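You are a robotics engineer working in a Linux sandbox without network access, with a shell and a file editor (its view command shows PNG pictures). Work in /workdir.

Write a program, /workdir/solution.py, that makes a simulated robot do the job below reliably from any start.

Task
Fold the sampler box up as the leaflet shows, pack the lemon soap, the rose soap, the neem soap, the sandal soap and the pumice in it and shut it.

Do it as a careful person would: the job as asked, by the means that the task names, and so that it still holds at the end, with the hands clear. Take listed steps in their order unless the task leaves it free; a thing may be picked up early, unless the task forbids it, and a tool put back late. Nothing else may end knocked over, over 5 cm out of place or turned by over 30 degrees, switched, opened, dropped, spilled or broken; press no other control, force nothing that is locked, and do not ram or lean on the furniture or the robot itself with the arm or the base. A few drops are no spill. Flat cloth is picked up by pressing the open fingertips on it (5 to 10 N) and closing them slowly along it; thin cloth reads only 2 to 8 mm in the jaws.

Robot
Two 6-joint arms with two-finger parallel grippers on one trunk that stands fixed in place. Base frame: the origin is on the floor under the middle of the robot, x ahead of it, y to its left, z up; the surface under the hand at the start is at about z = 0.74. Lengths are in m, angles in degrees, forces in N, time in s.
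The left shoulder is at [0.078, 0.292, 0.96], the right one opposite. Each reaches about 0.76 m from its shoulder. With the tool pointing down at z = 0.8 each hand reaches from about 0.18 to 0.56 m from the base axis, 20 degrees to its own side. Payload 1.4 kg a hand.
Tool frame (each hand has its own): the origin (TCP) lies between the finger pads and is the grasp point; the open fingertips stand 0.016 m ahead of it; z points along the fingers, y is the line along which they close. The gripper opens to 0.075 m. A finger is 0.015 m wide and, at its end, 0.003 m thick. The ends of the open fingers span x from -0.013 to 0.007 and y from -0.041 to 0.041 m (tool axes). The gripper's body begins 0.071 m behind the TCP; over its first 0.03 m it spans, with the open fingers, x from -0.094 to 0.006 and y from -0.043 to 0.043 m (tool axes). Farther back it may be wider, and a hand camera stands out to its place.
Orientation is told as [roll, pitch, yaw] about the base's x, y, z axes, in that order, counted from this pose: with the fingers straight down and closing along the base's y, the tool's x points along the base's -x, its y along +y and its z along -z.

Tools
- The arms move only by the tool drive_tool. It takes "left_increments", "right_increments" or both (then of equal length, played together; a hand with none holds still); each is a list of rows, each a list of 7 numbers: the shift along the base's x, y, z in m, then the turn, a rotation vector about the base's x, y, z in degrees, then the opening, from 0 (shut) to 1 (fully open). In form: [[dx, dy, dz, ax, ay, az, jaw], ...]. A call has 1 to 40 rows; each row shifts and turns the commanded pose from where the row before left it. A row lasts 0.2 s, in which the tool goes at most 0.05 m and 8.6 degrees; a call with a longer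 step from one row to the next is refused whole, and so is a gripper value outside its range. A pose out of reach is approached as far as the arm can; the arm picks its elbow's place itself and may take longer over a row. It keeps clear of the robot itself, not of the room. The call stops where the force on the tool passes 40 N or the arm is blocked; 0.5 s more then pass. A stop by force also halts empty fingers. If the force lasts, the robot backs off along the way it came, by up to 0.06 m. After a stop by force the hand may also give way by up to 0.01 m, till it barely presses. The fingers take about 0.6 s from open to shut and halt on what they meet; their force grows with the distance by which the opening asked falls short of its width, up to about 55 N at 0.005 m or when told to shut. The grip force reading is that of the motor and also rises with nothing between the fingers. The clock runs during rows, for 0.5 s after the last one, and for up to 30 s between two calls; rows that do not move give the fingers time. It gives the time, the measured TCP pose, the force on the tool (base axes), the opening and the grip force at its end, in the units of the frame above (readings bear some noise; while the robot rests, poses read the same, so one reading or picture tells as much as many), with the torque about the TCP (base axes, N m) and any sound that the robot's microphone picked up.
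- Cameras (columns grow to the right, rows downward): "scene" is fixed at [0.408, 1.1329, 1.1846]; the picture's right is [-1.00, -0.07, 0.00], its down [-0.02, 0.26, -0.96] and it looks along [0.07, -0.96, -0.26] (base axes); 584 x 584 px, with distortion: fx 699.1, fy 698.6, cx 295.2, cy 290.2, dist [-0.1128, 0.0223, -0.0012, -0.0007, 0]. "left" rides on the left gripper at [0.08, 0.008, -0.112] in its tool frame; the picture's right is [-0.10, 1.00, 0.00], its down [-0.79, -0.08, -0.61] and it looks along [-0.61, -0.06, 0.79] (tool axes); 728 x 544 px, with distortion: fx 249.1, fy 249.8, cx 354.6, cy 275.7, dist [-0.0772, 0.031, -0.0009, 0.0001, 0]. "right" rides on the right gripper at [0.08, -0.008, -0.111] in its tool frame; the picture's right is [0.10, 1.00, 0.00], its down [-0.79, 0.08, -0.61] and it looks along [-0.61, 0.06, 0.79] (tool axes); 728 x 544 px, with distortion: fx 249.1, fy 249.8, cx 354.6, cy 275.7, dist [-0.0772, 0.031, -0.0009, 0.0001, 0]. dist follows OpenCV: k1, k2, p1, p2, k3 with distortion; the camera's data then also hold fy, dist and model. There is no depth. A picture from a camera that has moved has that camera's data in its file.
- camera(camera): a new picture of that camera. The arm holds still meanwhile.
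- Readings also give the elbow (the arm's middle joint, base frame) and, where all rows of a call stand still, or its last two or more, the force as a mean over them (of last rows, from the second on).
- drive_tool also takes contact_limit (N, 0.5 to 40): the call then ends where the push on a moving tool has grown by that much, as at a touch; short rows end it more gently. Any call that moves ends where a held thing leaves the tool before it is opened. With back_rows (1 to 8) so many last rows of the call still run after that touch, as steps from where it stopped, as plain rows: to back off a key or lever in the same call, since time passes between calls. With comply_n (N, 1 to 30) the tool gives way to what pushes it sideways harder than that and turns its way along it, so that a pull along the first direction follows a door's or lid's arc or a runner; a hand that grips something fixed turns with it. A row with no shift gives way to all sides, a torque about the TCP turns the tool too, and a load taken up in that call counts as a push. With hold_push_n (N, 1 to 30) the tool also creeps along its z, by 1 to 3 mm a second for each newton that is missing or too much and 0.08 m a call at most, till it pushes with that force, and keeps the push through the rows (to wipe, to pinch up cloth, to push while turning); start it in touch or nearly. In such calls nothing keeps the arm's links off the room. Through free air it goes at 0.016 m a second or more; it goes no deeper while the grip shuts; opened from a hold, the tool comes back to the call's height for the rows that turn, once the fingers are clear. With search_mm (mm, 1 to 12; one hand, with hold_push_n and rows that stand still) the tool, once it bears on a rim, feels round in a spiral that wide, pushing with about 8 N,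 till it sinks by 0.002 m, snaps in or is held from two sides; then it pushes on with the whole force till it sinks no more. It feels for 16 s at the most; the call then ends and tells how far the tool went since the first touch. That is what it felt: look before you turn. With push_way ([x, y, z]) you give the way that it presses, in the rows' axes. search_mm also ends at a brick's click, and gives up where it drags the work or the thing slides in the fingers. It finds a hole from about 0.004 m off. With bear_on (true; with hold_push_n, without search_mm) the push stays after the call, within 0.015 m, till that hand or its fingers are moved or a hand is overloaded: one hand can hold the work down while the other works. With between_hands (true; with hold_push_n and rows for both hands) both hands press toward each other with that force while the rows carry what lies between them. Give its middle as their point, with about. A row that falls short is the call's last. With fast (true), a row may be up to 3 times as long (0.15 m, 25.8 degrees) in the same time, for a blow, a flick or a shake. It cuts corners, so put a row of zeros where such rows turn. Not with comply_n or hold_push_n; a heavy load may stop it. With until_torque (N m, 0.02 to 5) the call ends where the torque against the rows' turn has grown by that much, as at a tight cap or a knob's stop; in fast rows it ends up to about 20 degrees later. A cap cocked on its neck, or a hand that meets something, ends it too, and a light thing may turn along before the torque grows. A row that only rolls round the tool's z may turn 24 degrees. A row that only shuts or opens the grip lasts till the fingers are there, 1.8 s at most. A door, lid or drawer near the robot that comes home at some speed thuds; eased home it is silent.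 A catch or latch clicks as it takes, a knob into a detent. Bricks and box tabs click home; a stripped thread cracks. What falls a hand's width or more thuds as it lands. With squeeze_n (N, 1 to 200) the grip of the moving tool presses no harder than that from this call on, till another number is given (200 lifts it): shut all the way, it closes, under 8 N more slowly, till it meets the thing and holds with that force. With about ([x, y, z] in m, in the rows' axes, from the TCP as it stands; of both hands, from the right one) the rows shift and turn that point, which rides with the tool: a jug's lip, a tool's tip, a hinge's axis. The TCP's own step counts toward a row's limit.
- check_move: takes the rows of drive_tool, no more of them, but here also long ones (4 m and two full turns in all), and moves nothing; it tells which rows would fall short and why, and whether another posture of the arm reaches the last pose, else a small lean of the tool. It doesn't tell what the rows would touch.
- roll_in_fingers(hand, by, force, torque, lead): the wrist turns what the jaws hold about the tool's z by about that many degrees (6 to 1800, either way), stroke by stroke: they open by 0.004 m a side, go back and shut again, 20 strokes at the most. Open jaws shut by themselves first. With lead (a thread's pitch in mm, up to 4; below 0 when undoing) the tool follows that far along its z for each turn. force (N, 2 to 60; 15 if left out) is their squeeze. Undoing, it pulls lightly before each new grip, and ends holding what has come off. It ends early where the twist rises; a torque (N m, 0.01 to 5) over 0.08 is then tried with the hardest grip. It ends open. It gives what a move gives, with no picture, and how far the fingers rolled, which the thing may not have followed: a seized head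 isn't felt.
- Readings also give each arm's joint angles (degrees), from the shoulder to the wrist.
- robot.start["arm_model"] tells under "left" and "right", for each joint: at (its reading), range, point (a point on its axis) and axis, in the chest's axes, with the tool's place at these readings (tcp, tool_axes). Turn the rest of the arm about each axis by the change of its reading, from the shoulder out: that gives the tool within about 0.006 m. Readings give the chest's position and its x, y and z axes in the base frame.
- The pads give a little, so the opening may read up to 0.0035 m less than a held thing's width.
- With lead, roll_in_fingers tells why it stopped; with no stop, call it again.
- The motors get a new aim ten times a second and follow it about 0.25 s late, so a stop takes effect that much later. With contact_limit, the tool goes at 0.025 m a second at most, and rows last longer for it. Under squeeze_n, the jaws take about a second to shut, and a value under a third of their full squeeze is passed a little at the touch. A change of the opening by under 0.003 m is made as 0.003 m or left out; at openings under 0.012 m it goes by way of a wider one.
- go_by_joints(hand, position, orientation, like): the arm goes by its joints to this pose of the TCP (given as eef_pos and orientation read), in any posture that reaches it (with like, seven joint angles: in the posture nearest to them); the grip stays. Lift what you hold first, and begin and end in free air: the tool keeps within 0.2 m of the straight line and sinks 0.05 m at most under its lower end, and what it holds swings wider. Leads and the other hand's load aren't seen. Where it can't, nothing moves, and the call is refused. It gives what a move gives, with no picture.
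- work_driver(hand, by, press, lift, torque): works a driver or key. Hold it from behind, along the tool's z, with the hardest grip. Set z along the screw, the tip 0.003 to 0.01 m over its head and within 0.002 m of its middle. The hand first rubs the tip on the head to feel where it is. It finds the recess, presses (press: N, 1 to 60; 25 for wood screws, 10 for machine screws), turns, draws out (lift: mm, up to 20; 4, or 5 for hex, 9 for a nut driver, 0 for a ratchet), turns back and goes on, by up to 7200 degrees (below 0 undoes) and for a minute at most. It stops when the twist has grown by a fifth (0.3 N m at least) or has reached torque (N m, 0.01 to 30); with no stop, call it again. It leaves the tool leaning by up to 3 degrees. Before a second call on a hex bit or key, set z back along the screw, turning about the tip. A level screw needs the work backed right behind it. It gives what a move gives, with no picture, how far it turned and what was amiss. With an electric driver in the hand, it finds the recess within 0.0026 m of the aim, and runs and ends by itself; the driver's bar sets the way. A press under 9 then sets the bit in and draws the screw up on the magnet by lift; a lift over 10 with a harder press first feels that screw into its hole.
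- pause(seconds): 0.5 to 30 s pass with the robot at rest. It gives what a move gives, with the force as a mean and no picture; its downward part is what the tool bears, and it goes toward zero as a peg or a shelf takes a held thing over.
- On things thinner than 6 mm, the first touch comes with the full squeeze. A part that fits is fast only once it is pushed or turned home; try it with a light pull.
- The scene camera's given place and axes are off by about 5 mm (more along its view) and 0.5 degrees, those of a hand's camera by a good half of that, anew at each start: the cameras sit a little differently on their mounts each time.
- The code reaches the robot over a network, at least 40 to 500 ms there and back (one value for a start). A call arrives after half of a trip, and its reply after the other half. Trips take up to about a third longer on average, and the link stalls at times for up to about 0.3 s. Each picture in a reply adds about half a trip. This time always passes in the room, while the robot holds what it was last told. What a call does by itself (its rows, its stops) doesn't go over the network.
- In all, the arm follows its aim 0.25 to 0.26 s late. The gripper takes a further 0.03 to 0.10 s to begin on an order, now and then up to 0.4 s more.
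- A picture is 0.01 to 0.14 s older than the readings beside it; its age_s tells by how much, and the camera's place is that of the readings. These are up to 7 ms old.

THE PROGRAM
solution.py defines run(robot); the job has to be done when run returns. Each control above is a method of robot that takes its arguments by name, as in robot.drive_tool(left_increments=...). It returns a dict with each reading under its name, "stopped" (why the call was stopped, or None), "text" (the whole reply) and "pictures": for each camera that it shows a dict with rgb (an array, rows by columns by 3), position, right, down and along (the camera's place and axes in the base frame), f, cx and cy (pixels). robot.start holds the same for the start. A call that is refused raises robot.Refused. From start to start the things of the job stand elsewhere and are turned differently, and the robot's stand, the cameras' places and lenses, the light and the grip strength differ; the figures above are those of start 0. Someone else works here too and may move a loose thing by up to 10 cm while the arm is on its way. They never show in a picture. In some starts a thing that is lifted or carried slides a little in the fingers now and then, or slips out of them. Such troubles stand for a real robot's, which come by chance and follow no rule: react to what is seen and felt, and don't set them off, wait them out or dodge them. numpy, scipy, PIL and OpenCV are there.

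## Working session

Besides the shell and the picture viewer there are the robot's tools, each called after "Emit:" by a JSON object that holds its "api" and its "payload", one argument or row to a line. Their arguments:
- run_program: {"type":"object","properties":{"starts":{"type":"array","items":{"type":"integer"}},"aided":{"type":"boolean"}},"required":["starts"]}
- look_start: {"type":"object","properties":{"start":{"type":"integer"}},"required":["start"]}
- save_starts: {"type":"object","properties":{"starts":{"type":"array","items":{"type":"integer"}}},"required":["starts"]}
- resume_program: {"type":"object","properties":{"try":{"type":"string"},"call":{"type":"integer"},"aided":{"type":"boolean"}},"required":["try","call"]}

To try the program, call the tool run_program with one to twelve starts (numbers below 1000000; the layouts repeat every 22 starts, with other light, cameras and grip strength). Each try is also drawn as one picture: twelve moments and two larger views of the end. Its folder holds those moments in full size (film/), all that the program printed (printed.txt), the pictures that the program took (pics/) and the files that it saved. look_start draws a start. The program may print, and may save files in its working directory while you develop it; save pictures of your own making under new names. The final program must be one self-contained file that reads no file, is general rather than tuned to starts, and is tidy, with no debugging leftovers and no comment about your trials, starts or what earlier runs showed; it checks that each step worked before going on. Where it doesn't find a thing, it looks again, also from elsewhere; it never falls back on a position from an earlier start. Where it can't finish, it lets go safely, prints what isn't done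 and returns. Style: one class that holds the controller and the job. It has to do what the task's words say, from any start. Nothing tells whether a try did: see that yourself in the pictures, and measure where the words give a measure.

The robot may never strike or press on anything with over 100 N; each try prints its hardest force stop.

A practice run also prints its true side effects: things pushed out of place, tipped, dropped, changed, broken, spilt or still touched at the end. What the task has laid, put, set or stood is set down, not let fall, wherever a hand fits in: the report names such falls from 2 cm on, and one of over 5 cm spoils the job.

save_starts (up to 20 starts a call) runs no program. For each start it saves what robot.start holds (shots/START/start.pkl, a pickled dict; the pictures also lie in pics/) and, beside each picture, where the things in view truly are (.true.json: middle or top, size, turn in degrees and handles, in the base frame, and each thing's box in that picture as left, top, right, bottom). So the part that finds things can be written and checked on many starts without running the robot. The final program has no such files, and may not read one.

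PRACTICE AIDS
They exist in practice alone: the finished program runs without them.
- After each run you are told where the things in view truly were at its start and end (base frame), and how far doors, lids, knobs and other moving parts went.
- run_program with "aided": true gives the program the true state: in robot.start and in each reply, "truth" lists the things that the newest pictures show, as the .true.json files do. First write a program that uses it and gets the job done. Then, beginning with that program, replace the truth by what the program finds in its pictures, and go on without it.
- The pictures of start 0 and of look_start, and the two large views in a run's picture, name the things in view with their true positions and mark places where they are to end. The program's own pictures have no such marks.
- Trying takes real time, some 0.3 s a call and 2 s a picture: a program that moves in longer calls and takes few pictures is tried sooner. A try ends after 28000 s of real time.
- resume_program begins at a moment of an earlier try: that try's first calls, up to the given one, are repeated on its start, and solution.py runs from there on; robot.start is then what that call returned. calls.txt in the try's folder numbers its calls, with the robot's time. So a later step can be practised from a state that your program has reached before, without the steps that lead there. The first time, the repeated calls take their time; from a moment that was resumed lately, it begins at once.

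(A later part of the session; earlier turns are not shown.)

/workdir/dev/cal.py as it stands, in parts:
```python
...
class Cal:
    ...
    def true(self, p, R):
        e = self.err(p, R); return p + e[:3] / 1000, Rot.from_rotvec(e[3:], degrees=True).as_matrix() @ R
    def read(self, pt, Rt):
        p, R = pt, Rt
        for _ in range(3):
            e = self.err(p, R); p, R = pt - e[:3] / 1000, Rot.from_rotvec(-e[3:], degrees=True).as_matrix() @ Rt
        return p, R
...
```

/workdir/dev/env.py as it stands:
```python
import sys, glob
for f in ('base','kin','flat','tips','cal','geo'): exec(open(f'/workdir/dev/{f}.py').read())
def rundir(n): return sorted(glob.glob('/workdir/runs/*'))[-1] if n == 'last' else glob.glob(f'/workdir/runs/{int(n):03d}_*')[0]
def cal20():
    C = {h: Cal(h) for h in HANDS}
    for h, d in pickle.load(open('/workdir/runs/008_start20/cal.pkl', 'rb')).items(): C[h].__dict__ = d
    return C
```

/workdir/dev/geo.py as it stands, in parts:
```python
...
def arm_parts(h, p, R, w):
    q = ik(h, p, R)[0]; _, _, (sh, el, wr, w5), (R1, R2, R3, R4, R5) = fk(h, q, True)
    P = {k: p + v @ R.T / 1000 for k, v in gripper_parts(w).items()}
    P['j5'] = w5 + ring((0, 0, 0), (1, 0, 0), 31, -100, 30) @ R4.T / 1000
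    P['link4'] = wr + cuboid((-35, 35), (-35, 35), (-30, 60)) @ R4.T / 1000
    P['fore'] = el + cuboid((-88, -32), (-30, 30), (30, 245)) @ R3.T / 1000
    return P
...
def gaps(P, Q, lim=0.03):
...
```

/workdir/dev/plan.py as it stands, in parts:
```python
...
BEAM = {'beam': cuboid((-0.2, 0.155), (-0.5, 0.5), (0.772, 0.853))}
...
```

Emit:
{"api": "run_program", "payload": {
  "starts": [1,2,3,4,5,6,7,8],
  "aided": true
}}

```text
start 1: the program ran to its end; ended at 20 s after 7 calls; force stops 0; side effects: none; picture: runs/059_start1/film.png
truly, at the start (base frame, m): sampler box middle [0.415, -0.055, 0.741], turned -78.0 degrees; lemon soap middle [0.317, 0.212, 0.749], turned 87.0 degrees; sampler box inside top [0.417, -0.055, 0.743], turned -78.0 degrees; rose soap middle [0.315, -0.247, 0.749], turned 68.0 degrees; neem soap middle [0.5, 0.223, 0.749], turned -72.0 degrees; sandal soap middle [0.311, -0.318, 0.749], turned 17.0 degrees; pumice middle [0.428, 0.207, 0.749], turned -22.0 degrees; sampler box wall top middle [0.3, -0.078, 0.741], turned to -0.0 degrees (shut 90.0, open 0.0); sampler box front wall middle [0.328, -0.073, 0.741], turned to -0.0 degrees (shut 90.0, open 0.0); sampler box inner wall middle [0.273, -0.084, 0.741], turned to -0.0 degrees (shut 90.0, open 0.0); sampler box right front ear middle [0.348, -0.177, 0.741], turned to -0.0 degrees (shut 90.0, open 0.0); sampler box right side middle [0.436, -0.159, 0.741], turned to -0.0 degrees (shut 90.0, open 0.0); sampler box left front ear middle [0.305, 0.031, 0.741], turned to -0.0 degrees (shut 90.0, open 0.0); sampler box left side middle [0.394, 0.049, 0.741], turned to -0.0 degrees (shut 90.0, open 0.0); sampler box back wall middle [0.503, -0.037,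 0.741], turned to -0.0 degrees (shut 90.0, open 0.0); sampler box right back ear middle [0.523, -0.141, 0.741], turned to 0.0 degrees (shut 90.0, open 0.0)
truly, at the end (base frame, m): sampler box middle [0.415, -0.055, 0.741], turned -78.0 degrees; lemon soap middle [0.317, 0.212, 0.749], turned 87.0 degrees; sampler box inside top [0.417, -0.055, 0.743], turned -78.0 degrees; rose soap middle [0.315, -0.247, 0.749], turned 68.0 degrees; neem soap middle [0.5, 0.223, 0.749], turned -72.0 degrees; sandal soap middle [0.311, -0.318, 0.749], turned 17.0 degrees; pumice middle [0.428, 0.207, 0.749], turned -22.0 degrees; sampler box wall top middle [0.3, -0.078, 0.741], turned to -0.0 degrees (shut 90.0, open 0.0); sampler box front wall middle [0.328, -0.073, 0.741], turned to -0.0 degrees (shut 90.0, open 0.0); sampler box inner wall middle [0.273, -0.084, 0.741], turned to -0.0 degrees (shut 90.0, open 0.0); sampler box right front ear middle [0.348, -0.177, 0.741], turned to -0.0 degrees (shut 90.0, open 0.0); sampler box right side middle [0.436, -0.159, 0.741], turned to -0.0 degrees (shut 90.0, open 0.0); sampler box left front ear middle [0.305, 0.031, 0.741], turned to -0.0 degrees (shut 90.0, open 0.0); sampler box left side middle [0.394, 0.049, 0.741], turned to -0.0 degrees (shut 90.0, open 0.0); sampler box back wall middle [0.503, -0.037, 0.741], turned to -0.0 degrees (shut 90.0, open 0.0); sampler box right back ear middle [0.523, -0.141, 0.741], turned to 0.0 degrees (shut 90.0, open 0.0)
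truly, parts that move: sampler box wall top turns from 90 (shut) to 0 (open) degrees: -0 at the start, -0 to -0 on the way, -0 at the end; sampler box front wall turns from 90 (shut) to 0 (open) degrees: -0 at the start, -0 to -0 on the way, -0 at the end; sampler box inner wall turns from 90 (shut) to 0 (open) degrees: -0 at the start, -0 to -0 on the way, -0 at the end; sampler box right front ear turns from 90 (shut) to 0 (open) degrees: -0 at the start, -0 to -0 on the way, -0 at the end; sampler box right side turns from 90 (shut) to 0 (open) degrees: -0 at the start, -0 to -0 on the way, -0 at the end; sampler box left front ear turns from 90 (shut) to 0 (open) degrees: -0 at the start, -0 to -0 on the way, -0 at the end; sampler box left side turns from 90 (shut) to 0 (open) degrees: -0 at the start, -0 to -0 on the way, -0 at the end; sampler box back wall turns from 90 (shut) to 0 (open) degrees: -0 at the start, -0 to -0 on the way, -0 at the end
37.2 [2.9, 3.0, 3.3, 1.0, 0.9, 0.8, 3.4] 2

start 2: the program ran to its end; ended at 20 s after 7 calls; force stops 0; side effects: none; picture: runs/059_start2/film.png
truly, at the start (base frame, m): sampler box middle [0.464, -0.068, 0.741], turned 84.0 degrees; lemon soap middle [0.292, 0.175, 0.749], turned -82.0 degrees; sampler box inside top [0.462, -0.067, 0.743], turned 84.0 degrees; rose soap middle [0.388, -0.307, 0.749], turned 58.0 degrees; neem soap middle [0.218, 0.152, 0.749], turned 132.0 degrees; sandal soap middle [0.287, -0.242, 0.749], turned -108.0 degrees; pumice middle [0.385, 0.175, 0.749], turned 57.0 degrees; sampler box right lid wing middle [0.299, 0.047, 0.741], turned to 0.0 degrees (shut 90.0, open 0.0); sampler box right back ear middle [0.388, 0.048, 0.741], turned to 0.0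 degrees (shut 90.0, open 0.0); sampler box lid middle [0.292, -0.048, 0.741], turned to -0.0 degrees (shut 90.0, open 0.0); sampler box back wall middle [0.375, -0.058, 0.741], turned to -0.0 degrees (shut 90.0, open 0.0); sampler box left lid wing middle [0.278, -0.143, 0.741], turned to 0.0 degrees (shut 90.0, open 0.0); sampler box right side middle [0.476, 0.038, 0.741], turned to -0.0 degrees (shut 90.0, open 0.0); sampler box lid flap middle [0.213, -0.04, 0.741], turned to 0.0 degrees (shut 90.0, open 0.0); sampler box left back ear middle [0.364, -0.163, 0.741], turned to 0.0 degrees (shut 90.0, open 0.0); sampler box left side middle [0.452, -0.173, 0.741], turned to -0.0 degrees (shut 90.0, open 0.0)
truly, at the end (base frame, m): sampler box middle [0.464, -0.068, 0.741], turned 84.0 degrees; lemon soap middle [0.292, 0.175, 0.749], turned -82.0 degrees; sampler box inside top [0.462, -0.067, 0.743], turned 84.0 degrees; rose soap middle [0.388, -0.307, 0.749], turned 58.0 degrees; neem soap middle [0.218, 0.152, 0.749], turned 132.0 degrees; sandal soap middle [0.287, -0.242, 0.749], turned -108.0 degrees; pumice middle [0.385, 0.175, 0.749], turned 57.0 degrees; sampler box right back ear middle [0.388, 0.048, 0.741], turned to 0.0 degrees (shut 90.0, open 0.0); sampler box right lid wing middle [0.299, 0.047, 0.741], turned to 0.0 degrees (shut 90.0, open 0.0); sampler box right side middle [0.476, 0.038, 0.741], turned to -0.0 degrees (shut 90.0, open 0.0); sampler box back wall middle [0.375, -0.058, 0.741], turned to -0.0 degrees (shut 90.0, open 0.0); sampler box lid middle [0.292, -0.048, 0.741], turned to -0.0 degrees (shut 90.0, open 0.0); sampler box left lid wing middle [0.278, -0.143, 0.741], turned to 0.0 degrees (shut 90.0, open 0.0); sampler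 box left back ear middle [0.364, -0.163, 0.741], turned to 0.0 degrees (shut 90.0, open 0.0); sampler box lid flap middle [0.213, -0.04, 0.741], turned to 0.0 degrees (shut 90.0, open 0.0); sampler box right front ear middle [0.566, 0.028, 0.741], turned to -0.0 degrees (shut 90.0, open 0.0)
truly, parts that move: sampler box right lid wing turns from 90 (shut) to 0 (open) degrees: 0 at the start, 0 to 0 on the way, 0 at the end; sampler box right back ear turns from 90 (shut) to 0 (open) degrees: 0 at the start, 0 to 0 on the way, 0 at the end; sampler box lid turns from 90 (shut) to 0 (open) degrees: -0 at the start, -0 to -0 on the way, -0 at the end; sampler box back wall turns from 90 (shut) to 0 (open) degrees: -0 at the start, -0 to -0 on the way, -0 at the end; sampler box left lid wing turns from 90 (shut) to 0 (open) degrees: 0 at the start, 0 to 0 on the way, 0 at the end; sampler box right side turns from 90 (shut) to 0 (open) degrees: -0 at the start, -0 to -0 on the way, -0 at the end; sampler box lid flap turns from 90 (shut) to 0 (open) degrees: 0 at the start, 0 to 0 on the way, 0 at the end; sampler box left back ear turns from 90 (shut) to 0 (open) degrees: 0 at the start, 0 to 0 on the way, 0 at the end
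37.2 [3.1, 3.0, 3.2, 1.0, 0.9, 1.0, 3.7] 2

start 3: the program ran to its end; ended at 21 s after 7 calls; force stops 0; side effects: none; picture: runs/059_start3/film.png
truly, at the start (base frame, m): sampler box middle [0.401, -0.044, 0.741], turned -90.0 degrees; lemon soap middle [0.463, 0.152, 0.749], turned -16.0 degrees; sampler box inside top [0.403, -0.044, 0.743], turned -90.0 degrees; rose soap middle [0.42, -0.282, 0.749], turned 156.0 degrees; neem soap middle [0.366, 0.163, 0.749], turned -94.0 degrees; sandal soap middle [0.687, -0.238, 0.749], turned 126.0 degrees; pumice middle [0.628, 0.173, 0.749], turned -98.0 degrees; sampler box right front ear middle [0.311, -0.151, 0.741], turned to -0.0 degrees (shut 90.0, open 0.0); sampler box front wall middle [0.312, -0.045, 0.741], turned to -0.0 degrees (shut 90.0, open 0.0); sampler box wall top middle [0.284, -0.045, 0.741], turned to -0.0 degrees (shut 90.0, open 0.0); sampler box inner wall middle [0.257, -0.045, 0.741], turned to -0.0 degrees (shut 90.0, open 0.0); sampler box right side middle [0.402, -0.15, 0.741], turned to -0.0 degrees (shut 90.0, open 0.0); sampler box left front ear middle [0.31, 0.061, 0.741], turned to -0.0 degrees (shut 90.0, open 0.0); sampler box right back ear middle [0.49, -0.15, 0.741], turned to 0.0 degrees (shut 90.0, open 0.0); sampler box left side middle [0.401, 0.062, 0.741], turned to -0.0 degrees (shut 90.0, open 0.0); sampler box back wall middle [0.49, -0.044, 0.741], turned to -0.0 degrees (shut 90.0, open 0.0)
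truly, at the end (base frame, m): sampler box middle [0.401, -0.044, 0.741], turned -90.0 degrees; lemon soap middle [0.463, 0.152, 0.749], turned -16.0 degrees; sampler box inside top [0.403, -0.044, 0.743], turned -90.0 degrees; rose soap middle [0.42, -0.282, 0.749], turned 156.0 degrees; neem soap middle [0.366, 0.163, 0.749], turned -94.0 degrees; sandal soap middle [0.687, -0.238, 0.749], turned 126.0 degrees; pumice middle [0.628, 0.173, 0.749], turned -98.0 degrees; sampler box right front ear middle [0.311, -0.151, 0.741], turned to -0.0 degrees (shut 90.0, open 0.0); sampler box front wall middle [0.312, -0.045, 0.741], turned to -0.0 degrees (shut 90.0, open 0.0); sampler box wall top middle [0.284, -0.045, 0.741], turned to -0.0 degrees (shut 90.0, open 0.0); sampler box inner wall middle [0.257, -0.045, 0.741], turned to -0.0 degrees (shut 90.0, open 0.0); sampler box right side middle [0.402, -0.15, 0.741], turned to -0.0 degrees (shut 90.0, open 0.0); sampler box left front ear middle [0.31, 0.061, 0.741], turned to -0.0 degrees (shut 90.0, open 0.0); sampler box right back ear middle [0.49, -0.15, 0.741], turned to 0.0 degrees (shut 90.0, open 0.0); sampler box left side middle [0.401, 0.062, 0.741], turned to -0.0 degrees (shut 90.0, open 0.0); sampler box back wall middle [0.49, -0.044, 0.741], turned to -0.0 degrees (shut 90.0, open 0.0)
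truly, parts that move: sampler box right front ear turns from 90 (shut) to 0 (open) degrees: -0 at the start, -0 to -0 on the way, -0 at the end; sampler box front wall turns from 90 (shut) to 0 (open) degrees: -0 at the start, -0 to -0 on the way, -0 at the end; sampler box wall top turns from 90 (shut) to 0 (open) degrees: -0 at the start, -0 to -0 on the way, -0 at the end; sampler box inner wall turns from 90 (shut) to 0 (open) degrees: -0 at the start, -0 to -0 on the way, -0 at the end; sampler box right side turns from 90 (shut) to 0 (open) degrees: -0 at the start, -0 to -0 on the way, -0 at the end; sampler box left front ear turns from 90 (shut) to 0 (open) degrees: -0 at the start, -0 to -0 on the way, -0 at the end; sampler box right back ear turns from 90 (shut) to 0 (open) degrees: 0 at the start, 0 to 0 on the way, 0 at the end; sampler box left side turns from 90 (shut) to 0 (open) degrees: -0 at the start, -0 to -0 on the way, -0 at the end
35.6 [3.2, 3.1, 3.3, 0.8, 1.9, 1.1, 3.4] 2

start 4: the program ran to its end; ended at 20 s after 7 calls; force stops 0; side effects: none; picture: runs/059_start4/film.png
truly, at the start (base frame, m): sampler box middle [0.455, 0.081, 0.741], turned -98.0 degrees; lemon soap middle [0.325, 0.27, 0.749], turned 145.0 degrees; sampler box inside top [0.456, 0.081, 0.743], turned -98.0 degrees; rose soap middle [0.357, -0.201, 0.749], turned 89.0 degrees; neem soap middle [0.517, 0.283, 0.749], turned 54.0 degrees; sandal soap middle [0.569, -0.116, 0.749], turned -131.0 degrees; pumice middle [0.61, 0.264, 0.749], turned -76.0 degrees; sampler box right front ear middle [0.35, -0.011, 0.741], turned to -0.0 degrees (shut 90.0, open 0.0); sampler box left front ear middle [0.38, 0.199, 0.741], turned to -0.0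 degrees (shut 90.0, open 0.0); sampler box right side middle [0.44, -0.024, 0.741], turned to -0.0 degrees (shut 90.0, open 0.0); sampler box inner wall middle [0.312, 0.101, 0.741], turned to -0.0 degrees (shut 90.0, open 0.0); sampler box wall top middle [0.339, 0.097, 0.741], turned to -0.0 degrees (shut 90.0, open 0.0); sampler box front wall middle [0.366, 0.093, 0.741], turned to -0.0 degrees (shut 90.0, open 0.0); sampler box left side middle [0.47, 0.186, 0.741], turned to -0.0 degrees (shut 90.0, open 0.0); sampler box right back ear middle [0.528, -0.036, 0.741], turned to 0.0 degrees (shut 90.0, open 0.0); sampler box left back ear middle [0.557, 0.174, 0.741], turned to 0.0 degrees (shut 90.0, open 0.0)
truly, at the end (base frame, m): sampler box middle [0.455, 0.081, 0.741], turned -98.0 degrees; lemon soap middle [0.325, 0.27, 0.749], turned 145.0 degrees; sampler box inside top [0.456, 0.081, 0.743], turned -98.0 degrees; rose soap middle [0.357, -0.201, 0.749], turned 89.0 degrees; neem soap middle [0.517, 0.283, 0.749], turned 54.0 degrees; sandal soap middle [0.569, -0.116, 0.749], turned -131.0 degrees; pumice middle [0.61, 0.264, 0.749], turned -76.0 degrees; sampler box left front ear middle [0.38, 0.199, 0.741], turned to -0.0 degrees (shut 90.0, open 0.0); sampler box right front ear middle [0.35, -0.011, 0.741], turned to -0.0 degrees (shut 90.0, open 0.0); sampler box left side middle [0.47, 0.186, 0.741], turned to -0.0 degrees (shut 90.0, open 0.0); sampler box right side middle [0.44, -0.024, 0.741], turned to -0.0 degrees (shut 90.0, open 0.0); sampler box wall top middle [0.339, 0.097, 0.741], turned to -0.0 degrees (shut 90.0, open 0.0); sampler box front wall middle [0.366, 0.093, 0.741], turned to -0.0 degrees (shut 90.0, open 0.0); sampler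 box inner wall middle [0.312, 0.101, 0.741], turned to -0.0 degrees (shut 90.0, open 0.0); sampler box left back ear middle [0.557, 0.174, 0.741], turned to 0.0 degrees (shut 90.0, open 0.0); sampler box right back ear middle [0.528, -0.036, 0.741], turned to 0.0 degrees (shut 90.0, open 0.0)
truly, parts that move: sampler box right front ear turns from 90 (shut) to 0 (open) degrees: -0 at the start, -0 to -0 on the way, -0 at the end; sampler box left front ear turns from 90 (shut) to 0 (open) degrees: -0 at the start, -0 to -0 on the way, -0 at the end; sampler box right side turns from 90 (shut) to 0 (open) degrees: -0 at the start, -0 to -0 on the way, -0 at the end; sampler box inner wall turns from 90 (shut) to 0 (open) degrees: -0 at the start, -0 to -0 on the way, -0 at the end; sampler box wall top turns from 90 (shut) to 0 (open) degrees: -0 at the start, -0 to -0 on the way, -0 at the end; sampler box front wall turns from 90 (shut) to 0 (open) degrees: -0 at the start, -0 to -0 on the way, -0 at the end; sampler box left side turns from 90 (shut) to 0 (open) degrees: -0 at the start, -0 to -0 on the way, -0 at the end; sampler box right back ear turns from 90 (shut) to 0 (open) degrees: 0 at the start, 0 to 0 on the way, 0 at the end
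58.0 [3.0, 2.9, 3.4, 0.8, 0.8, 0.8, 3.6] 2

start 5: the program ran to its end; ended at 23 s after 7 calls; force stops 0; side effects: none; picture: runs/059_start5/film.png
truly, at the start (base frame, m): sampler box middle [0.314, -0.045, 0.741], turned -85.0 degrees; lemon soap middle [0.5, 0.256, 0.749], turned -23.0 degrees; sampler box inside top [0.315, -0.044, 0.743], turned -85.0 degrees; rose soap middle [0.33, -0.234, 0.749], turned -56.0 degrees; neem soap middle [0.275, 0.206, 0.749], turned -58.0 degrees; sandal soap middle [0.568, -0.26, 0.749], turned -25.0 degrees; pumice middle [0.38, 0.165, 0.749], turned -73.0 degrees; sampler box right back ear middle [0.411, -0.143, 0.741], turned to 0.0 degrees (shut 90.0, open 0.0); sampler box left side middle [0.305, 0.061, 0.741], turned to -0.0 degrees (shut 90.0, open 0.0); sampler box right side middle [0.322, -0.15, 0.741], turned to -0.0 degrees (shut 90.0, open 0.0); sampler box left back ear middle [0.393, 0.068, 0.741], turned to 0.0 degrees (shut 90.0, open 0.0); sampler box left front ear middle [0.215, 0.054, 0.741], turned to -0.0 degrees (shut 90.0, open 0.0); sampler box right lid wing middle [0.497, -0.125, 0.741], turned to 0.0 degrees (shut 90.0, open 0.0); sampler box back wall middle [0.403, -0.037, 0.741], turned to -0.0 degrees (shut 90.0, open 0.0); sampler box right front ear middle [0.232, -0.158, 0.741], turned to -0.0 degrees (shut 90.0, open 0.0); sampler box left lid wing middle [0.481, 0.065, 0.741], turned to 0.0 degrees (shut 90.0, open 0.0)
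truly, at the end (base frame, m): sampler box middle [0.314, -0.045, 0.741], turned -85.0 degrees; lemon soap middle [0.5, 0.256, 0.749], turned -23.0 degrees; sampler box inside top [0.315, -0.044, 0.743], turned -85.0 degrees; rose soap middle [0.33, -0.234, 0.749], turned -56.0 degrees; neem soap middle [0.275, 0.206, 0.749], turned -58.0 degrees; sandal soap middle [0.568, -0.26, 0.749], turned -25.0 degrees; pumice middle [0.38, 0.165, 0.749], turned -73.0 degrees; sampler box right back ear middle [0.411, -0.143, 0.741], turned to 0.0 degrees (shut 90.0, open 0.0); sampler box left back ear middle [0.393, 0.068, 0.741], turned to 0.0 degrees (shut 90.0, open 0.0); sampler box right side middle [0.322, -0.15, 0.741], turned to -0.0 degrees (shut 90.0, open 0.0); sampler box left side middle [0.305, 0.061, 0.741], turned to -0.0 degrees (shut 90.0, open 0.0); sampler box right lid wing middle [0.497, -0.125, 0.741], turned to 0.0 degrees (shut 90.0, open 0.0); sampler box left lid wing middle [0.481, 0.065, 0.741], turned to 0.0 degrees (shut 90.0, open 0.0); sampler box left front ear middle [0.215, 0.054, 0.741], turned to -0.0 degrees (shut 90.0, open 0.0); sampler box back wall middle [0.403, -0.037, 0.741], turned to -0.0 degrees (shut 90.0, open 0.0); sampler box right front ear middle [0.232, -0.158, 0.741], turned to -0.0 degrees (shut 90.0, open 0.0)
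truly, parts that move: sampler box right back ear turns from 90 (shut) to 0 (open) degrees: 0 at the start, 0 to 0 on the way, 0 at the end; sampler box left side turns from 90 (shut) to 0 (open) degrees: -0 at the start, -0 to -0 on the way, -0 at the end; sampler box right side turns from 90 (shut) to 0 (open) degrees: -0 at the start, -0 to -0 on the way, -0 at the end; sampler box left back ear turns from 90 (shut) to 0 (open) degrees: 0 at the start, 0 to 0 on the way, 0 at the end; sampler box left front ear turns from 90 (shut) to 0 (open) degrees: -0 at the start, -0 to -0 on the way, -0 at the end; sampler box right lid wing turns from 90 (shut) to 0 (open) degrees: 0 at the start, 0 to 0 on the way, 0 at the end; sampler box back wall turns from 90 (shut) to 0 (open) degrees: -0 at the start, -0 to -0 on the way, -0 at the end; sampler box right front ear turns from 90 (shut) to 0 (open) degrees: -0 at the start, -0 to -0 on the way, -0 at the end
56.7 [3.2, 3.3, 3.5, 1.0, 1.1, 1.0, 3.9] 2

start 6: the program ran to its end; ended at 20 s after 7 calls; force stops 0; side effects: none; picture: runs/059_start6/film.png
truly, at the start (base frame, m): sampler box middle [0.381, -0.091, 0.741], turned -105.0 degrees; lemon soap middle [0.229, 0.129, 0.749], turned -110.0 degrees; sampler box inside top [0.383, -0.092, 0.743], turned -105.0 degrees; rose soap middle [0.247, -0.261, 0.749], turned 167.0 degrees; neem soap middle [0.298, 0.153, 0.749], turned 119.0 degrees; sandal soap middle [0.389, -0.365, 0.749], turned 97.0 degrees; pumice middle [0.493, 0.126, 0.749], turned -88.0 degrees; sampler box right side middle [0.353, -0.194, 0.741], turned to -0.0 degrees (shut 90.0, open 0.0); sampler box left front ear middle [0.322, 0.035, 0.741], turned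 to -0.0 degrees (shut 90.0, open 0.0); sampler box right back ear middle [0.438, -0.217, 0.741], turned to 0.0 degrees (shut 90.0, open 0.0); sampler box inner wall middle [0.241, -0.053, 0.741], turned to 0.0 degrees (shut 90.0, open 0.0); sampler box wall top middle [0.268, -0.06, 0.741], turned to -0.0 degrees (shut 90.0, open 0.0); sampler box front wall middle [0.295, -0.068, 0.741], turned to -0.0 degrees (shut 90.0, open 0.0); sampler box right front ear middle [0.266, -0.17, 0.741], turned to -0.0 degrees (shut 90.0, open 0.0); sampler box back wall middle [0.467, -0.115, 0.741], turned to -0.0 degrees (shut 90.0, open 0.0); sampler box left side middle [0.409, 0.011, 0.741], turned to -0.0 degrees (shut 90.0, open 0.0)
truly, at the end (base frame, m): sampler box middle [0.381, -0.091, 0.741], turned -105.0 degrees; lemon soap middle [0.229, 0.129, 0.749], turned -110.0 degrees; sampler box inside top [0.383, -0.092, 0.743], turned -105.0 degrees; rose soap middle [0.247, -0.261, 0.749], turned 167.0 degrees; neem soap middle [0.298, 0.153, 0.749], turned 119.0 degrees; sandal soap middle [0.389, -0.365, 0.749], turned 97.0 degrees; pumice middle [0.493, 0.126, 0.749], turned -88.0 degrees; sampler box left front ear middle [0.322, 0.035, 0.741], turned to -0.0 degrees (shut 90.0, open 0.0); sampler box right side middle [0.353, -0.194, 0.741], turned to -0.0 degrees (shut 90.0, open 0.0); sampler box right back ear middle [0.438, -0.217, 0.741], turned to 0.0 degrees (shut 90.0, open 0.0); sampler box left side middle [0.409, 0.011, 0.741], turned to -0.0 degrees (shut 90.0, open 0.0); sampler box front wall middle [0.295, -0.068, 0.741], turned to -0.0 degrees (shut 90.0, open 0.0); sampler box wall top middle [0.268, -0.06, 0.741], turned to -0.0 degrees (shut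 90.0, open 0.0); sampler box inner wall middle [0.241, -0.053, 0.741], turned to 0.0 degrees (shut 90.0, open 0.0); sampler box right front ear middle [0.266, -0.17, 0.741], turned to -0.0 degrees (shut 90.0, open 0.0); sampler box back wall middle [0.467, -0.115, 0.741], turned to -0.0 degrees (shut 90.0, open 0.0)
truly, parts that move: sampler box right side turns from 90 (shut) to 0 (open) degrees: -0 at the start, -0 to -0 on the way, -0 at the end; sampler box left front ear turns from 90 (shut) to 0 (open) degrees: -0 at the start, -0 to -0 on the way, -0 at the end; sampler box right back ear turns from 90 (shut) to 0 (open) degrees: 0 at the start, 0 to 0 on the way, 0 at the end; sampler box inner wall turns from 90 (shut) to 0 (open) degrees: 0 at the start, 0 to 0 on the way, 0 at the end; sampler box wall top turns from 90 (shut) to 0 (open) degrees: -0 at the start, -0 to -0 on the way, -0 at the end; sampler box front wall turns from 90 (shut) to 0 (open) degrees: -0 at the start, -0 to -0 on the way, -0 at the end; sampler box right front ear turns from 90 (shut) to 0 (open) degrees: -0 at the start, -0 to -0 on the way, -0 at the end; sampler box back wall turns from 90 (shut) to 0 (open) degrees: -0 at the start, -0 to -0 on the way, -0 at the end
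58.6 [3.0, 3.1, 3.4, 0.7, 0.8, 0.7, 3.7] 2

start 7: the program ran to its end; ended at 21 s after 7 calls; force stops 0; side effects: none; picture: runs/059_start7/film.png
truly, at the start (base frame, m): sampler box middle [0.395, -0.022, 0.741], turned -103.0 degrees; lemon soap middle [0.366, 0.201, 0.749], turned -100.0 degrees; sampler box inside top [0.397, -0.022, 0.743], turned -103.0 degrees; rose soap middle [0.594, -0.285, 0.749], turned -19.0 degrees; neem soap middle [0.275, 0.199, 0.749], turned -76.0 degrees; sandal soap middle [0.308, -0.264, 0.749], turned -116.0 degrees; pumice middle [0.59, 0.183, 0.749], turned -101.0 degrees; sampler box right front ear middle [0.283, -0.104, 0.741], turned to -0.0 degrees (shut 90.0, open 0.0); sampler box right side middle [0.371, -0.125, 0.741], turned to -0.0 degrees (shut 90.0, open 0.0); sampler box left front ear middle [0.332, 0.102, 0.741], turned to -0.0 degrees (shut 90.0, open 0.0); sampler box front wall middle [0.308, -0.001, 0.741], turned to -0.0 degrees (shut 90.0, open 0.0); sampler box left side middle [0.42, 0.082, 0.741], turned to -0.0 degrees (shut 90.0, open 0.0); sampler box wall top middle [0.281, 0.005, 0.741], turned to -0.0 degrees (shut 90.0, open 0.0); sampler box inner wall middle [0.254, 0.012, 0.741], turned to 0.0 degrees (shut 90.0, open 0.0); sampler box right back ear middle [0.457, -0.145, 0.741], turned to 0.0 degrees (shut 90.0, open 0.0); sampler box back wall middle [0.482, -0.042, 0.741], turned to -0.0 degrees (shut 90.0, open 0.0)
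truly, at the end (base frame, m): sampler box middle [0.395, -0.022, 0.741], turned -103.0 degrees; lemon soap middle [0.366, 0.201, 0.749], turned -100.0 degrees; sampler box inside top [0.397, -0.022, 0.743], turned -103.0 degrees; rose soap middle [0.594, -0.285, 0.749], turned -19.0 degrees; neem soap middle [0.275, 0.199, 0.749], turned -76.0 degrees; sandal soap middle [0.308, -0.264, 0.749], turned -116.0 degrees; pumice middle [0.59, 0.183, 0.749], turned -101.0 degrees; sampler box right front ear middle [0.283, -0.104, 0.741], turned to -0.0 degrees (shut 90.0, open 0.0); sampler box right side middle [0.371, -0.125, 0.741], turned to -0.0 degrees (shut 90.0, open 0.0); sampler box left side middle [0.42, 0.082, 0.741], turned to -0.0 degrees (shut 90.0, open 0.0); sampler box left front ear middle [0.332, 0.102, 0.741], turned to -0.0 degrees (shut 90.0, open 0.0); sampler box front wall middle [0.308, -0.001, 0.741], turned to -0.0 degrees (shut 90.0, open 0.0); sampler box wall top middle [0.281, 0.005, 0.741], turned to -0.0 degrees (shut 90.0, open 0.0); sampler box inner wall middle [0.254, 0.012, 0.741], turned to 0.0 degrees (shut 90.0, open 0.0); sampler box right back ear middle [0.457, -0.145, 0.741], turned to 0.0 degrees (shut 90.0, open 0.0); sampler box left back ear middle [0.506, 0.061, 0.741], turned to 0.0 degrees (shut 90.0, open 0.0)
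truly, parts that move: sampler box right front ear turns from 90 (shut) to 0 (open) degrees: -0 at the start, -0 to -0 on the way, -0 at the end; sampler box right side turns from 90 (shut) to 0 (open) degrees: -0 at the start, -0 to -0 on the way, -0 at the end; sampler box left front ear turns from 90 (shut) to 0 (open) degrees: -0 at the start, -0 to -0 on the way, -0 at the end; sampler box front wall turns from 90 (shut) to 0 (open) degrees: -0 at the start, -0 to -0 on the way, -0 at the end; sampler box left side turns from 90 (shut) to 0 (open) degrees: -0 at the start, -0 to -0 on the way, -0 at the end; sampler box wall top turns from 90 (shut) to 0 (open) degrees: -0 at the start, -0 to -0 on the way, -0 at the end; sampler box inner wall turns from 90 (shut) to 0 (open) degrees: 0 at the start, 0 to 0 on the way, 0 at the end; sampler box right back ear turns from 90 (shut) to 0 (open) degrees: 0 at the start, 0 to 0 on the way, 0 at the end
34.0 [3.2, 3.0, 3.3, 1.1, 1.0, 1.0, 3.7] 2

start 8: the program ran to its end; ended at 20 s after 7 calls; force stops 0; side effects: none; picture: runs/059_start8/film.png
truly, at the start (base frame, m): sampler box middle [0.45, 0.046, 0.741], turned -65.0 degrees; lemon soap middle [0.341, 0.297, 0.749], turned -92.0 degrees; sampler box inside top [0.451, 0.047, 0.743], turned -65.0 degrees; rose soap middle [0.458, -0.2, 0.749], turned -68.0 degrees; neem soap middle [0.516, 0.28, 0.749], turned -5.0 degrees; sandal soap middle [0.363, -0.239, 0.749], turned -76.0 degrees; pumice middle [0.412, 0.248, 0.749], turned 156.0 degrees; sampler box left side middle [0.405, 0.143, 0.741], turned to -0.0 degrees (shut 90.0, open 0.0); sampler box left front ear middle [0.323, 0.104, 0.741], turned to -0.0 degrees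 (shut 90.0, open 0.0); sampler box left back ear middle [0.485, 0.18, 0.741], turned to 0.0 degrees (shut 90.0, open 0.0); sampler box inner wall middle [0.319, -0.015, 0.741], turned to -0.0 degrees (shut 90.0, open 0.0); sampler box wall top middle [0.344, -0.003, 0.741], turned to -0.0 degrees (shut 90.0, open 0.0); sampler box front wall middle [0.369, 0.009, 0.741], turned to -0.0 degrees (shut 90.0, open 0.0); sampler box right front ear middle [0.413, -0.088, 0.741], turned to -0.0 degrees (shut 90.0, open 0.0); sampler box back wall middle [0.531, 0.084, 0.741], turned to -0.0 degrees (shut 90.0, open 0.0); sampler box left lid wing middle [0.569, 0.207, 0.741], turned to 0.0 degrees (shut 90.0, open 0.0)
truly, at the end (base frame, m): sampler box middle [0.45, 0.046, 0.741], turned -65.0 degrees; lemon soap middle [0.341, 0.297, 0.749], turned -92.0 degrees; sampler box inside top [0.451, 0.047, 0.743], turned -65.0 degrees; rose soap middle [0.458, -0.2, 0.749], turned -68.0 degrees; neem soap middle [0.516, 0.28, 0.749], turned -5.0 degrees; sandal soap middle [0.363, -0.239, 0.749], turned -76.0 degrees; pumice middle [0.412, 0.248, 0.749], turned 156.0 degrees; sampler box left side middle [0.405, 0.143, 0.741], turned to -0.0 degrees (shut 90.0, open 0.0); sampler box left back ear middle [0.485, 0.18, 0.741], turned to 0.0 degrees (shut 90.0, open 0.0); sampler box left front ear middle [0.323, 0.104, 0.741], turned to -0.0 degrees (shut 90.0, open 0.0); sampler box inner wall middle [0.319, -0.015, 0.741], turned to -0.0 degrees (shut 90.0, open 0.0); sampler box wall top middle [0.344, -0.003, 0.741], turned to -0.0 degrees (shut 90.0, open 0.0); sampler box front wall middle [0.369, 0.009, 0.741], turned to -0.0 degrees (shut 90.0, open 0.0); sampler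 box back wall middle [0.531, 0.084, 0.741], turned to -0.0 degrees (shut 90.0, open 0.0); sampler box left lid wing middle [0.569, 0.207, 0.741], turned to 0.0 degrees (shut 90.0, open 0.0); sampler box right front ear middle [0.413, -0.088, 0.741], turned to -0.0 degrees (shut 90.0, open 0.0)
truly, parts that move: sampler box left side turns from 90 (shut) to 0 (open) degrees: -0 at the start, -0 to -0 on the way, -0 at the end; sampler box left front ear turns from 90 (shut) to 0 (open) degrees: -0 at the start, -0 to -0 on the way, -0 at the end; sampler box left back ear turns from 90 (shut) to 0 (open) degrees: 0 at the start, 0 to 0 on the way, 0 at the end; sampler box inner wall turns from 90 (shut) to 0 (open) degrees: -0 at the start, -0 to -0 on the way, -0 at the end; sampler box wall top turns from 90 (shut) to 0 (open) degrees: -0 at the start, -0 to -0 on the way, -0 at the end; sampler box front wall turns from 90 (shut) to 0 (open) degrees: -0 at the start, -0 to -0 on the way, -0 at the end; sampler box right front ear turns from 90 (shut) to 0 (open) degrees: -0 at the start, -0 to -0 on the way, -0 at the end; sampler box back wall turns from 90 (shut) to 0 (open) degrees: -0 at the start, -0 to -0 on the way, -0 at the end
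56.6 [3.2, 2.9, 3.4, 0.7, 0.9, 0.8, 3.3] 2
```

```bash
cd /workdir; for d in $(ls -d runs/* | tail -8); do echo $d $(cat $d/printed.txt); done
```

```text
runs/059_start1 37.2 [2.9, 3.0, 3.3, 1.0, 0.9, 0.8, 3.4] 2
runs/059_start2 37.2 [3.1, 3.0, 3.2, 1.0, 0.9, 1.0, 3.7] 2
runs/059_start3 35.6 [3.2, 3.1, 3.3, 0.8, 1.9, 1.1, 3.4] 2
runs/059_start4 58.0 [3.0, 2.9, 3.4, 0.8, 0.8, 0.8, 3.6] 2
runs/059_start5 56.7 [3.2, 3.3, 3.5, 1.0, 1.1, 1.0, 3.9] 2
runs/059_start6 58.6 [3.0, 3.1, 3.4, 0.7, 0.8, 0.7, 3.7] 2
runs/059_start7 34.0 [3.2, 3.0, 3.3, 1.1, 1.0, 1.0, 3.7] 2
runs/059_start8 56.6 [3.2, 2.9, 3.4, 0.7, 0.9, 0.8, 3.3] 2
```

```bash
cd /workdir
cat > /tmp/feas.py <<'EOF'
exec(open('/workdir/dev/plan.py').read())
import json
for st in range(22):
    T={}
    for f in glob.glob(f'/workdir/shots/{st}/pics/*true.json'):
        d=json.load(open(f)); d=d if isinstance(d,list) else d.get('things',d)
        for t in d: T[t['name']]=t
    out=[]
    for n,t in T.items():
        if 'soap' not in n and n!='pumice': continue
        best={}
        for h in HANDS:
            for k in range(4):
                for p in range(0,56,5):
                    R=Rz(t['yaw']+90*k)@Ry(-p)@R0; P=np.array(t['centre'][:2]+[0.751])-R@[-0.004,0,0.009]
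                    m=min(ik(h,P,R)[1],ik(h,P+[0,0,0.04],R)[1])
                    if m>4:
                        A=arm_parts(h,P,R,60); low=min(v[:,2].min() for kk,v in A.items() if 'finger' not in kk)
                        if low>0.748 and not gaps(A,BEAM,0.01): best.setdefault(k%2,set()).add(p)
        out.append(f"{t['centre'][0]:.2f},{t['centre'][1]:.2f} "+'/'.join(f"{min(best[k])}-{max(best[k])}" if k in best else 'x' for k in (0,1)))
    print(st,' | '.join(out))
EOF
python3 /tmp/feas.py
```

```text
0 0.33,0.20 0-45/0-45 | 0.46,-0.21 0-45/0-45 | 0.63,0.23 25-45/30-45 | 0.37,-0.19 0-45/0-45 | 0.49,0.19 0-45/0-45
1 0.32,0.21 0-45/0-20 | 0.32,-0.25 0-45/0-20 | 0.50,0.22 0-45/0-45 | 0.31,-0.32 0-15/0-45 | 0.43,0.21 0-45/0-45
2 0.29,0.17 0-45/0-5 | 0.39,-0.31 0-45/0-45 | 0.22,0.15 0-45/0-0 | 0.29,-0.24 0-45/0-5 | 0.39,0.17 0-45/0-45
3 0.46,0.15 0-45/0-45 | 0.42,-0.28 0-45/0-45 | 0.37,0.16 0-45/0-45 | 0.69,-0.24 x/40-45 | 0.63,0.17 x/25-45
4 0.33,0.27 0-45/0-45 | 0.36,-0.20 0-45/0-45 | 0.52,0.28 0-45/0-45 | 0.57,-0.12 15-45/20-45 | 0.61,0.26 40-45/20-45
5 0.50,0.26 0-45/0-45 | 0.33,-0.23 0-45/0-45 | 0.28,0.21 0-45/0-5 | 0.57,-0.26 10-45/5-45 | 0.38,0.17 0-45/0-45
6 0.23,0.13 0-45/0-45 | 0.25,-0.26 0-0/0-45 | 0.30,0.15 0-45/0-15 | 0.39,-0.36 0-45/0-45 | 0.49,0.13 0-45/0-45
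7 0.37,0.20 0-45/0-45 | 0.59,-0.28 15-45/0-45 | 0.28,0.20 0-45/0-0 | 0.31,-0.26 0-45/0-20 | 0.59,0.18 x/15-45
8 0.34,0.30 0-45/0-45 | 0.46,-0.20 0-45/0-45 | 0.52,0.28 0-45/0-45 | 0.36,-0.24 0-45/0-45 | 0.41,0.25 0-45/0-45
9 0.53,0.23 0-45/0-45 | 0.31,-0.19 0-45/0-15 | 0.31,0.24 0-45/0-45 | 0.45,-0.14 0-45/0-45 | 0.40,0.25 0-45/0-45
10 0.29,0.25 0-45/0-10 | 0.27,-0.17 0-15/0-45 | 0.36,0.21 0-45/0-45 | 0.45,-0.18 0-45/0-45 | 0.47,0.21 0-45/0-45
11 0.28,0.07 0-45/0-45 | 0.29,-0.31 0-10/0-45 | 0.27,0.17 0-45/0-30 | 0.22,-0.31 0-0/0-0 | 0.38,0.14 0-45/0-45
12 0.34,0.19 0-45/0-45 | 0.66,-0.26 30-45/x | 0.55,0.21 0-45/0-45 | 0.39,-0.25 0-45/0-45 | 0.46,0.20 0-45/0-45
13 0.32,0.32 0-30/0-45 | 0.29,-0.19 0-45/0-20 | 0.45,0.35 0-45/0-45 | 0.48,-0.14 0-45/0-45 | 0.59,0.33 15-45/15-45
14 0.71,0.01 x/x | 0.43,-0.35 0-45/0-45 | 0.57,0.02 25-45/30-45 | 0.52,-0.39 0-45/0-45 | 0.38,0.11 0-45/0-45
15 0.26,0.11 0-45/0-0 | 0.56,-0.26 5-45/0-45 | 0.21,0.20 0-0/x | 0.42,-0.27 0-45/0-45 | 0.54,0.10 10-45/0-45
16 0.54,0.08 10-45/10-45 | 0.38,-0.36 0-45/0-45 | 0.42,0.09 0-45/0-45 | 0.59,-0.31 15-45/15-45 | 0.30,0.05 0-45/0-10
17 0.43,0.30 0-45/0-45 | 0.40,-0.14 0-45/0-45 | 0.35,0.27 0-45/0-45 | 0.54,-0.21 0-45/5-45 | 0.63,0.26 25-45/x
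18 0.54,0.09 10-45/0-45 | 0.57,-0.25 0-45/10-45 | 0.33,0.19 0-45/0-45 | 0.25,-0.27 0-0/0-0 | 0.52,0.18 0-45/0-45
19 0.50,0.33 0-45/0-45 | 0.38,-0.18 0-45/0-45 | 0.61,0.29 20-45/20-45 | 0.48,-0.22 0-45/0-45 | 0.38,0.25 0-45/0-45
20 0.32,0.20 0-20/0-45 | 0.39,-0.28 0-45/0-45 | 0.59,0.13 35-45/20-45 | 0.28,-0.29 0-45/0-10 | 0.36,0.10 0-45/0-45
21 0.42,0.08 0-45/0-45 | 0.52,-0.41 0-45/0-45 | 0.54,0.07 35-45/15-45 | 0.42,-0.34 0-45/0-45 | 0.62,0.05 45-45/35-45
```

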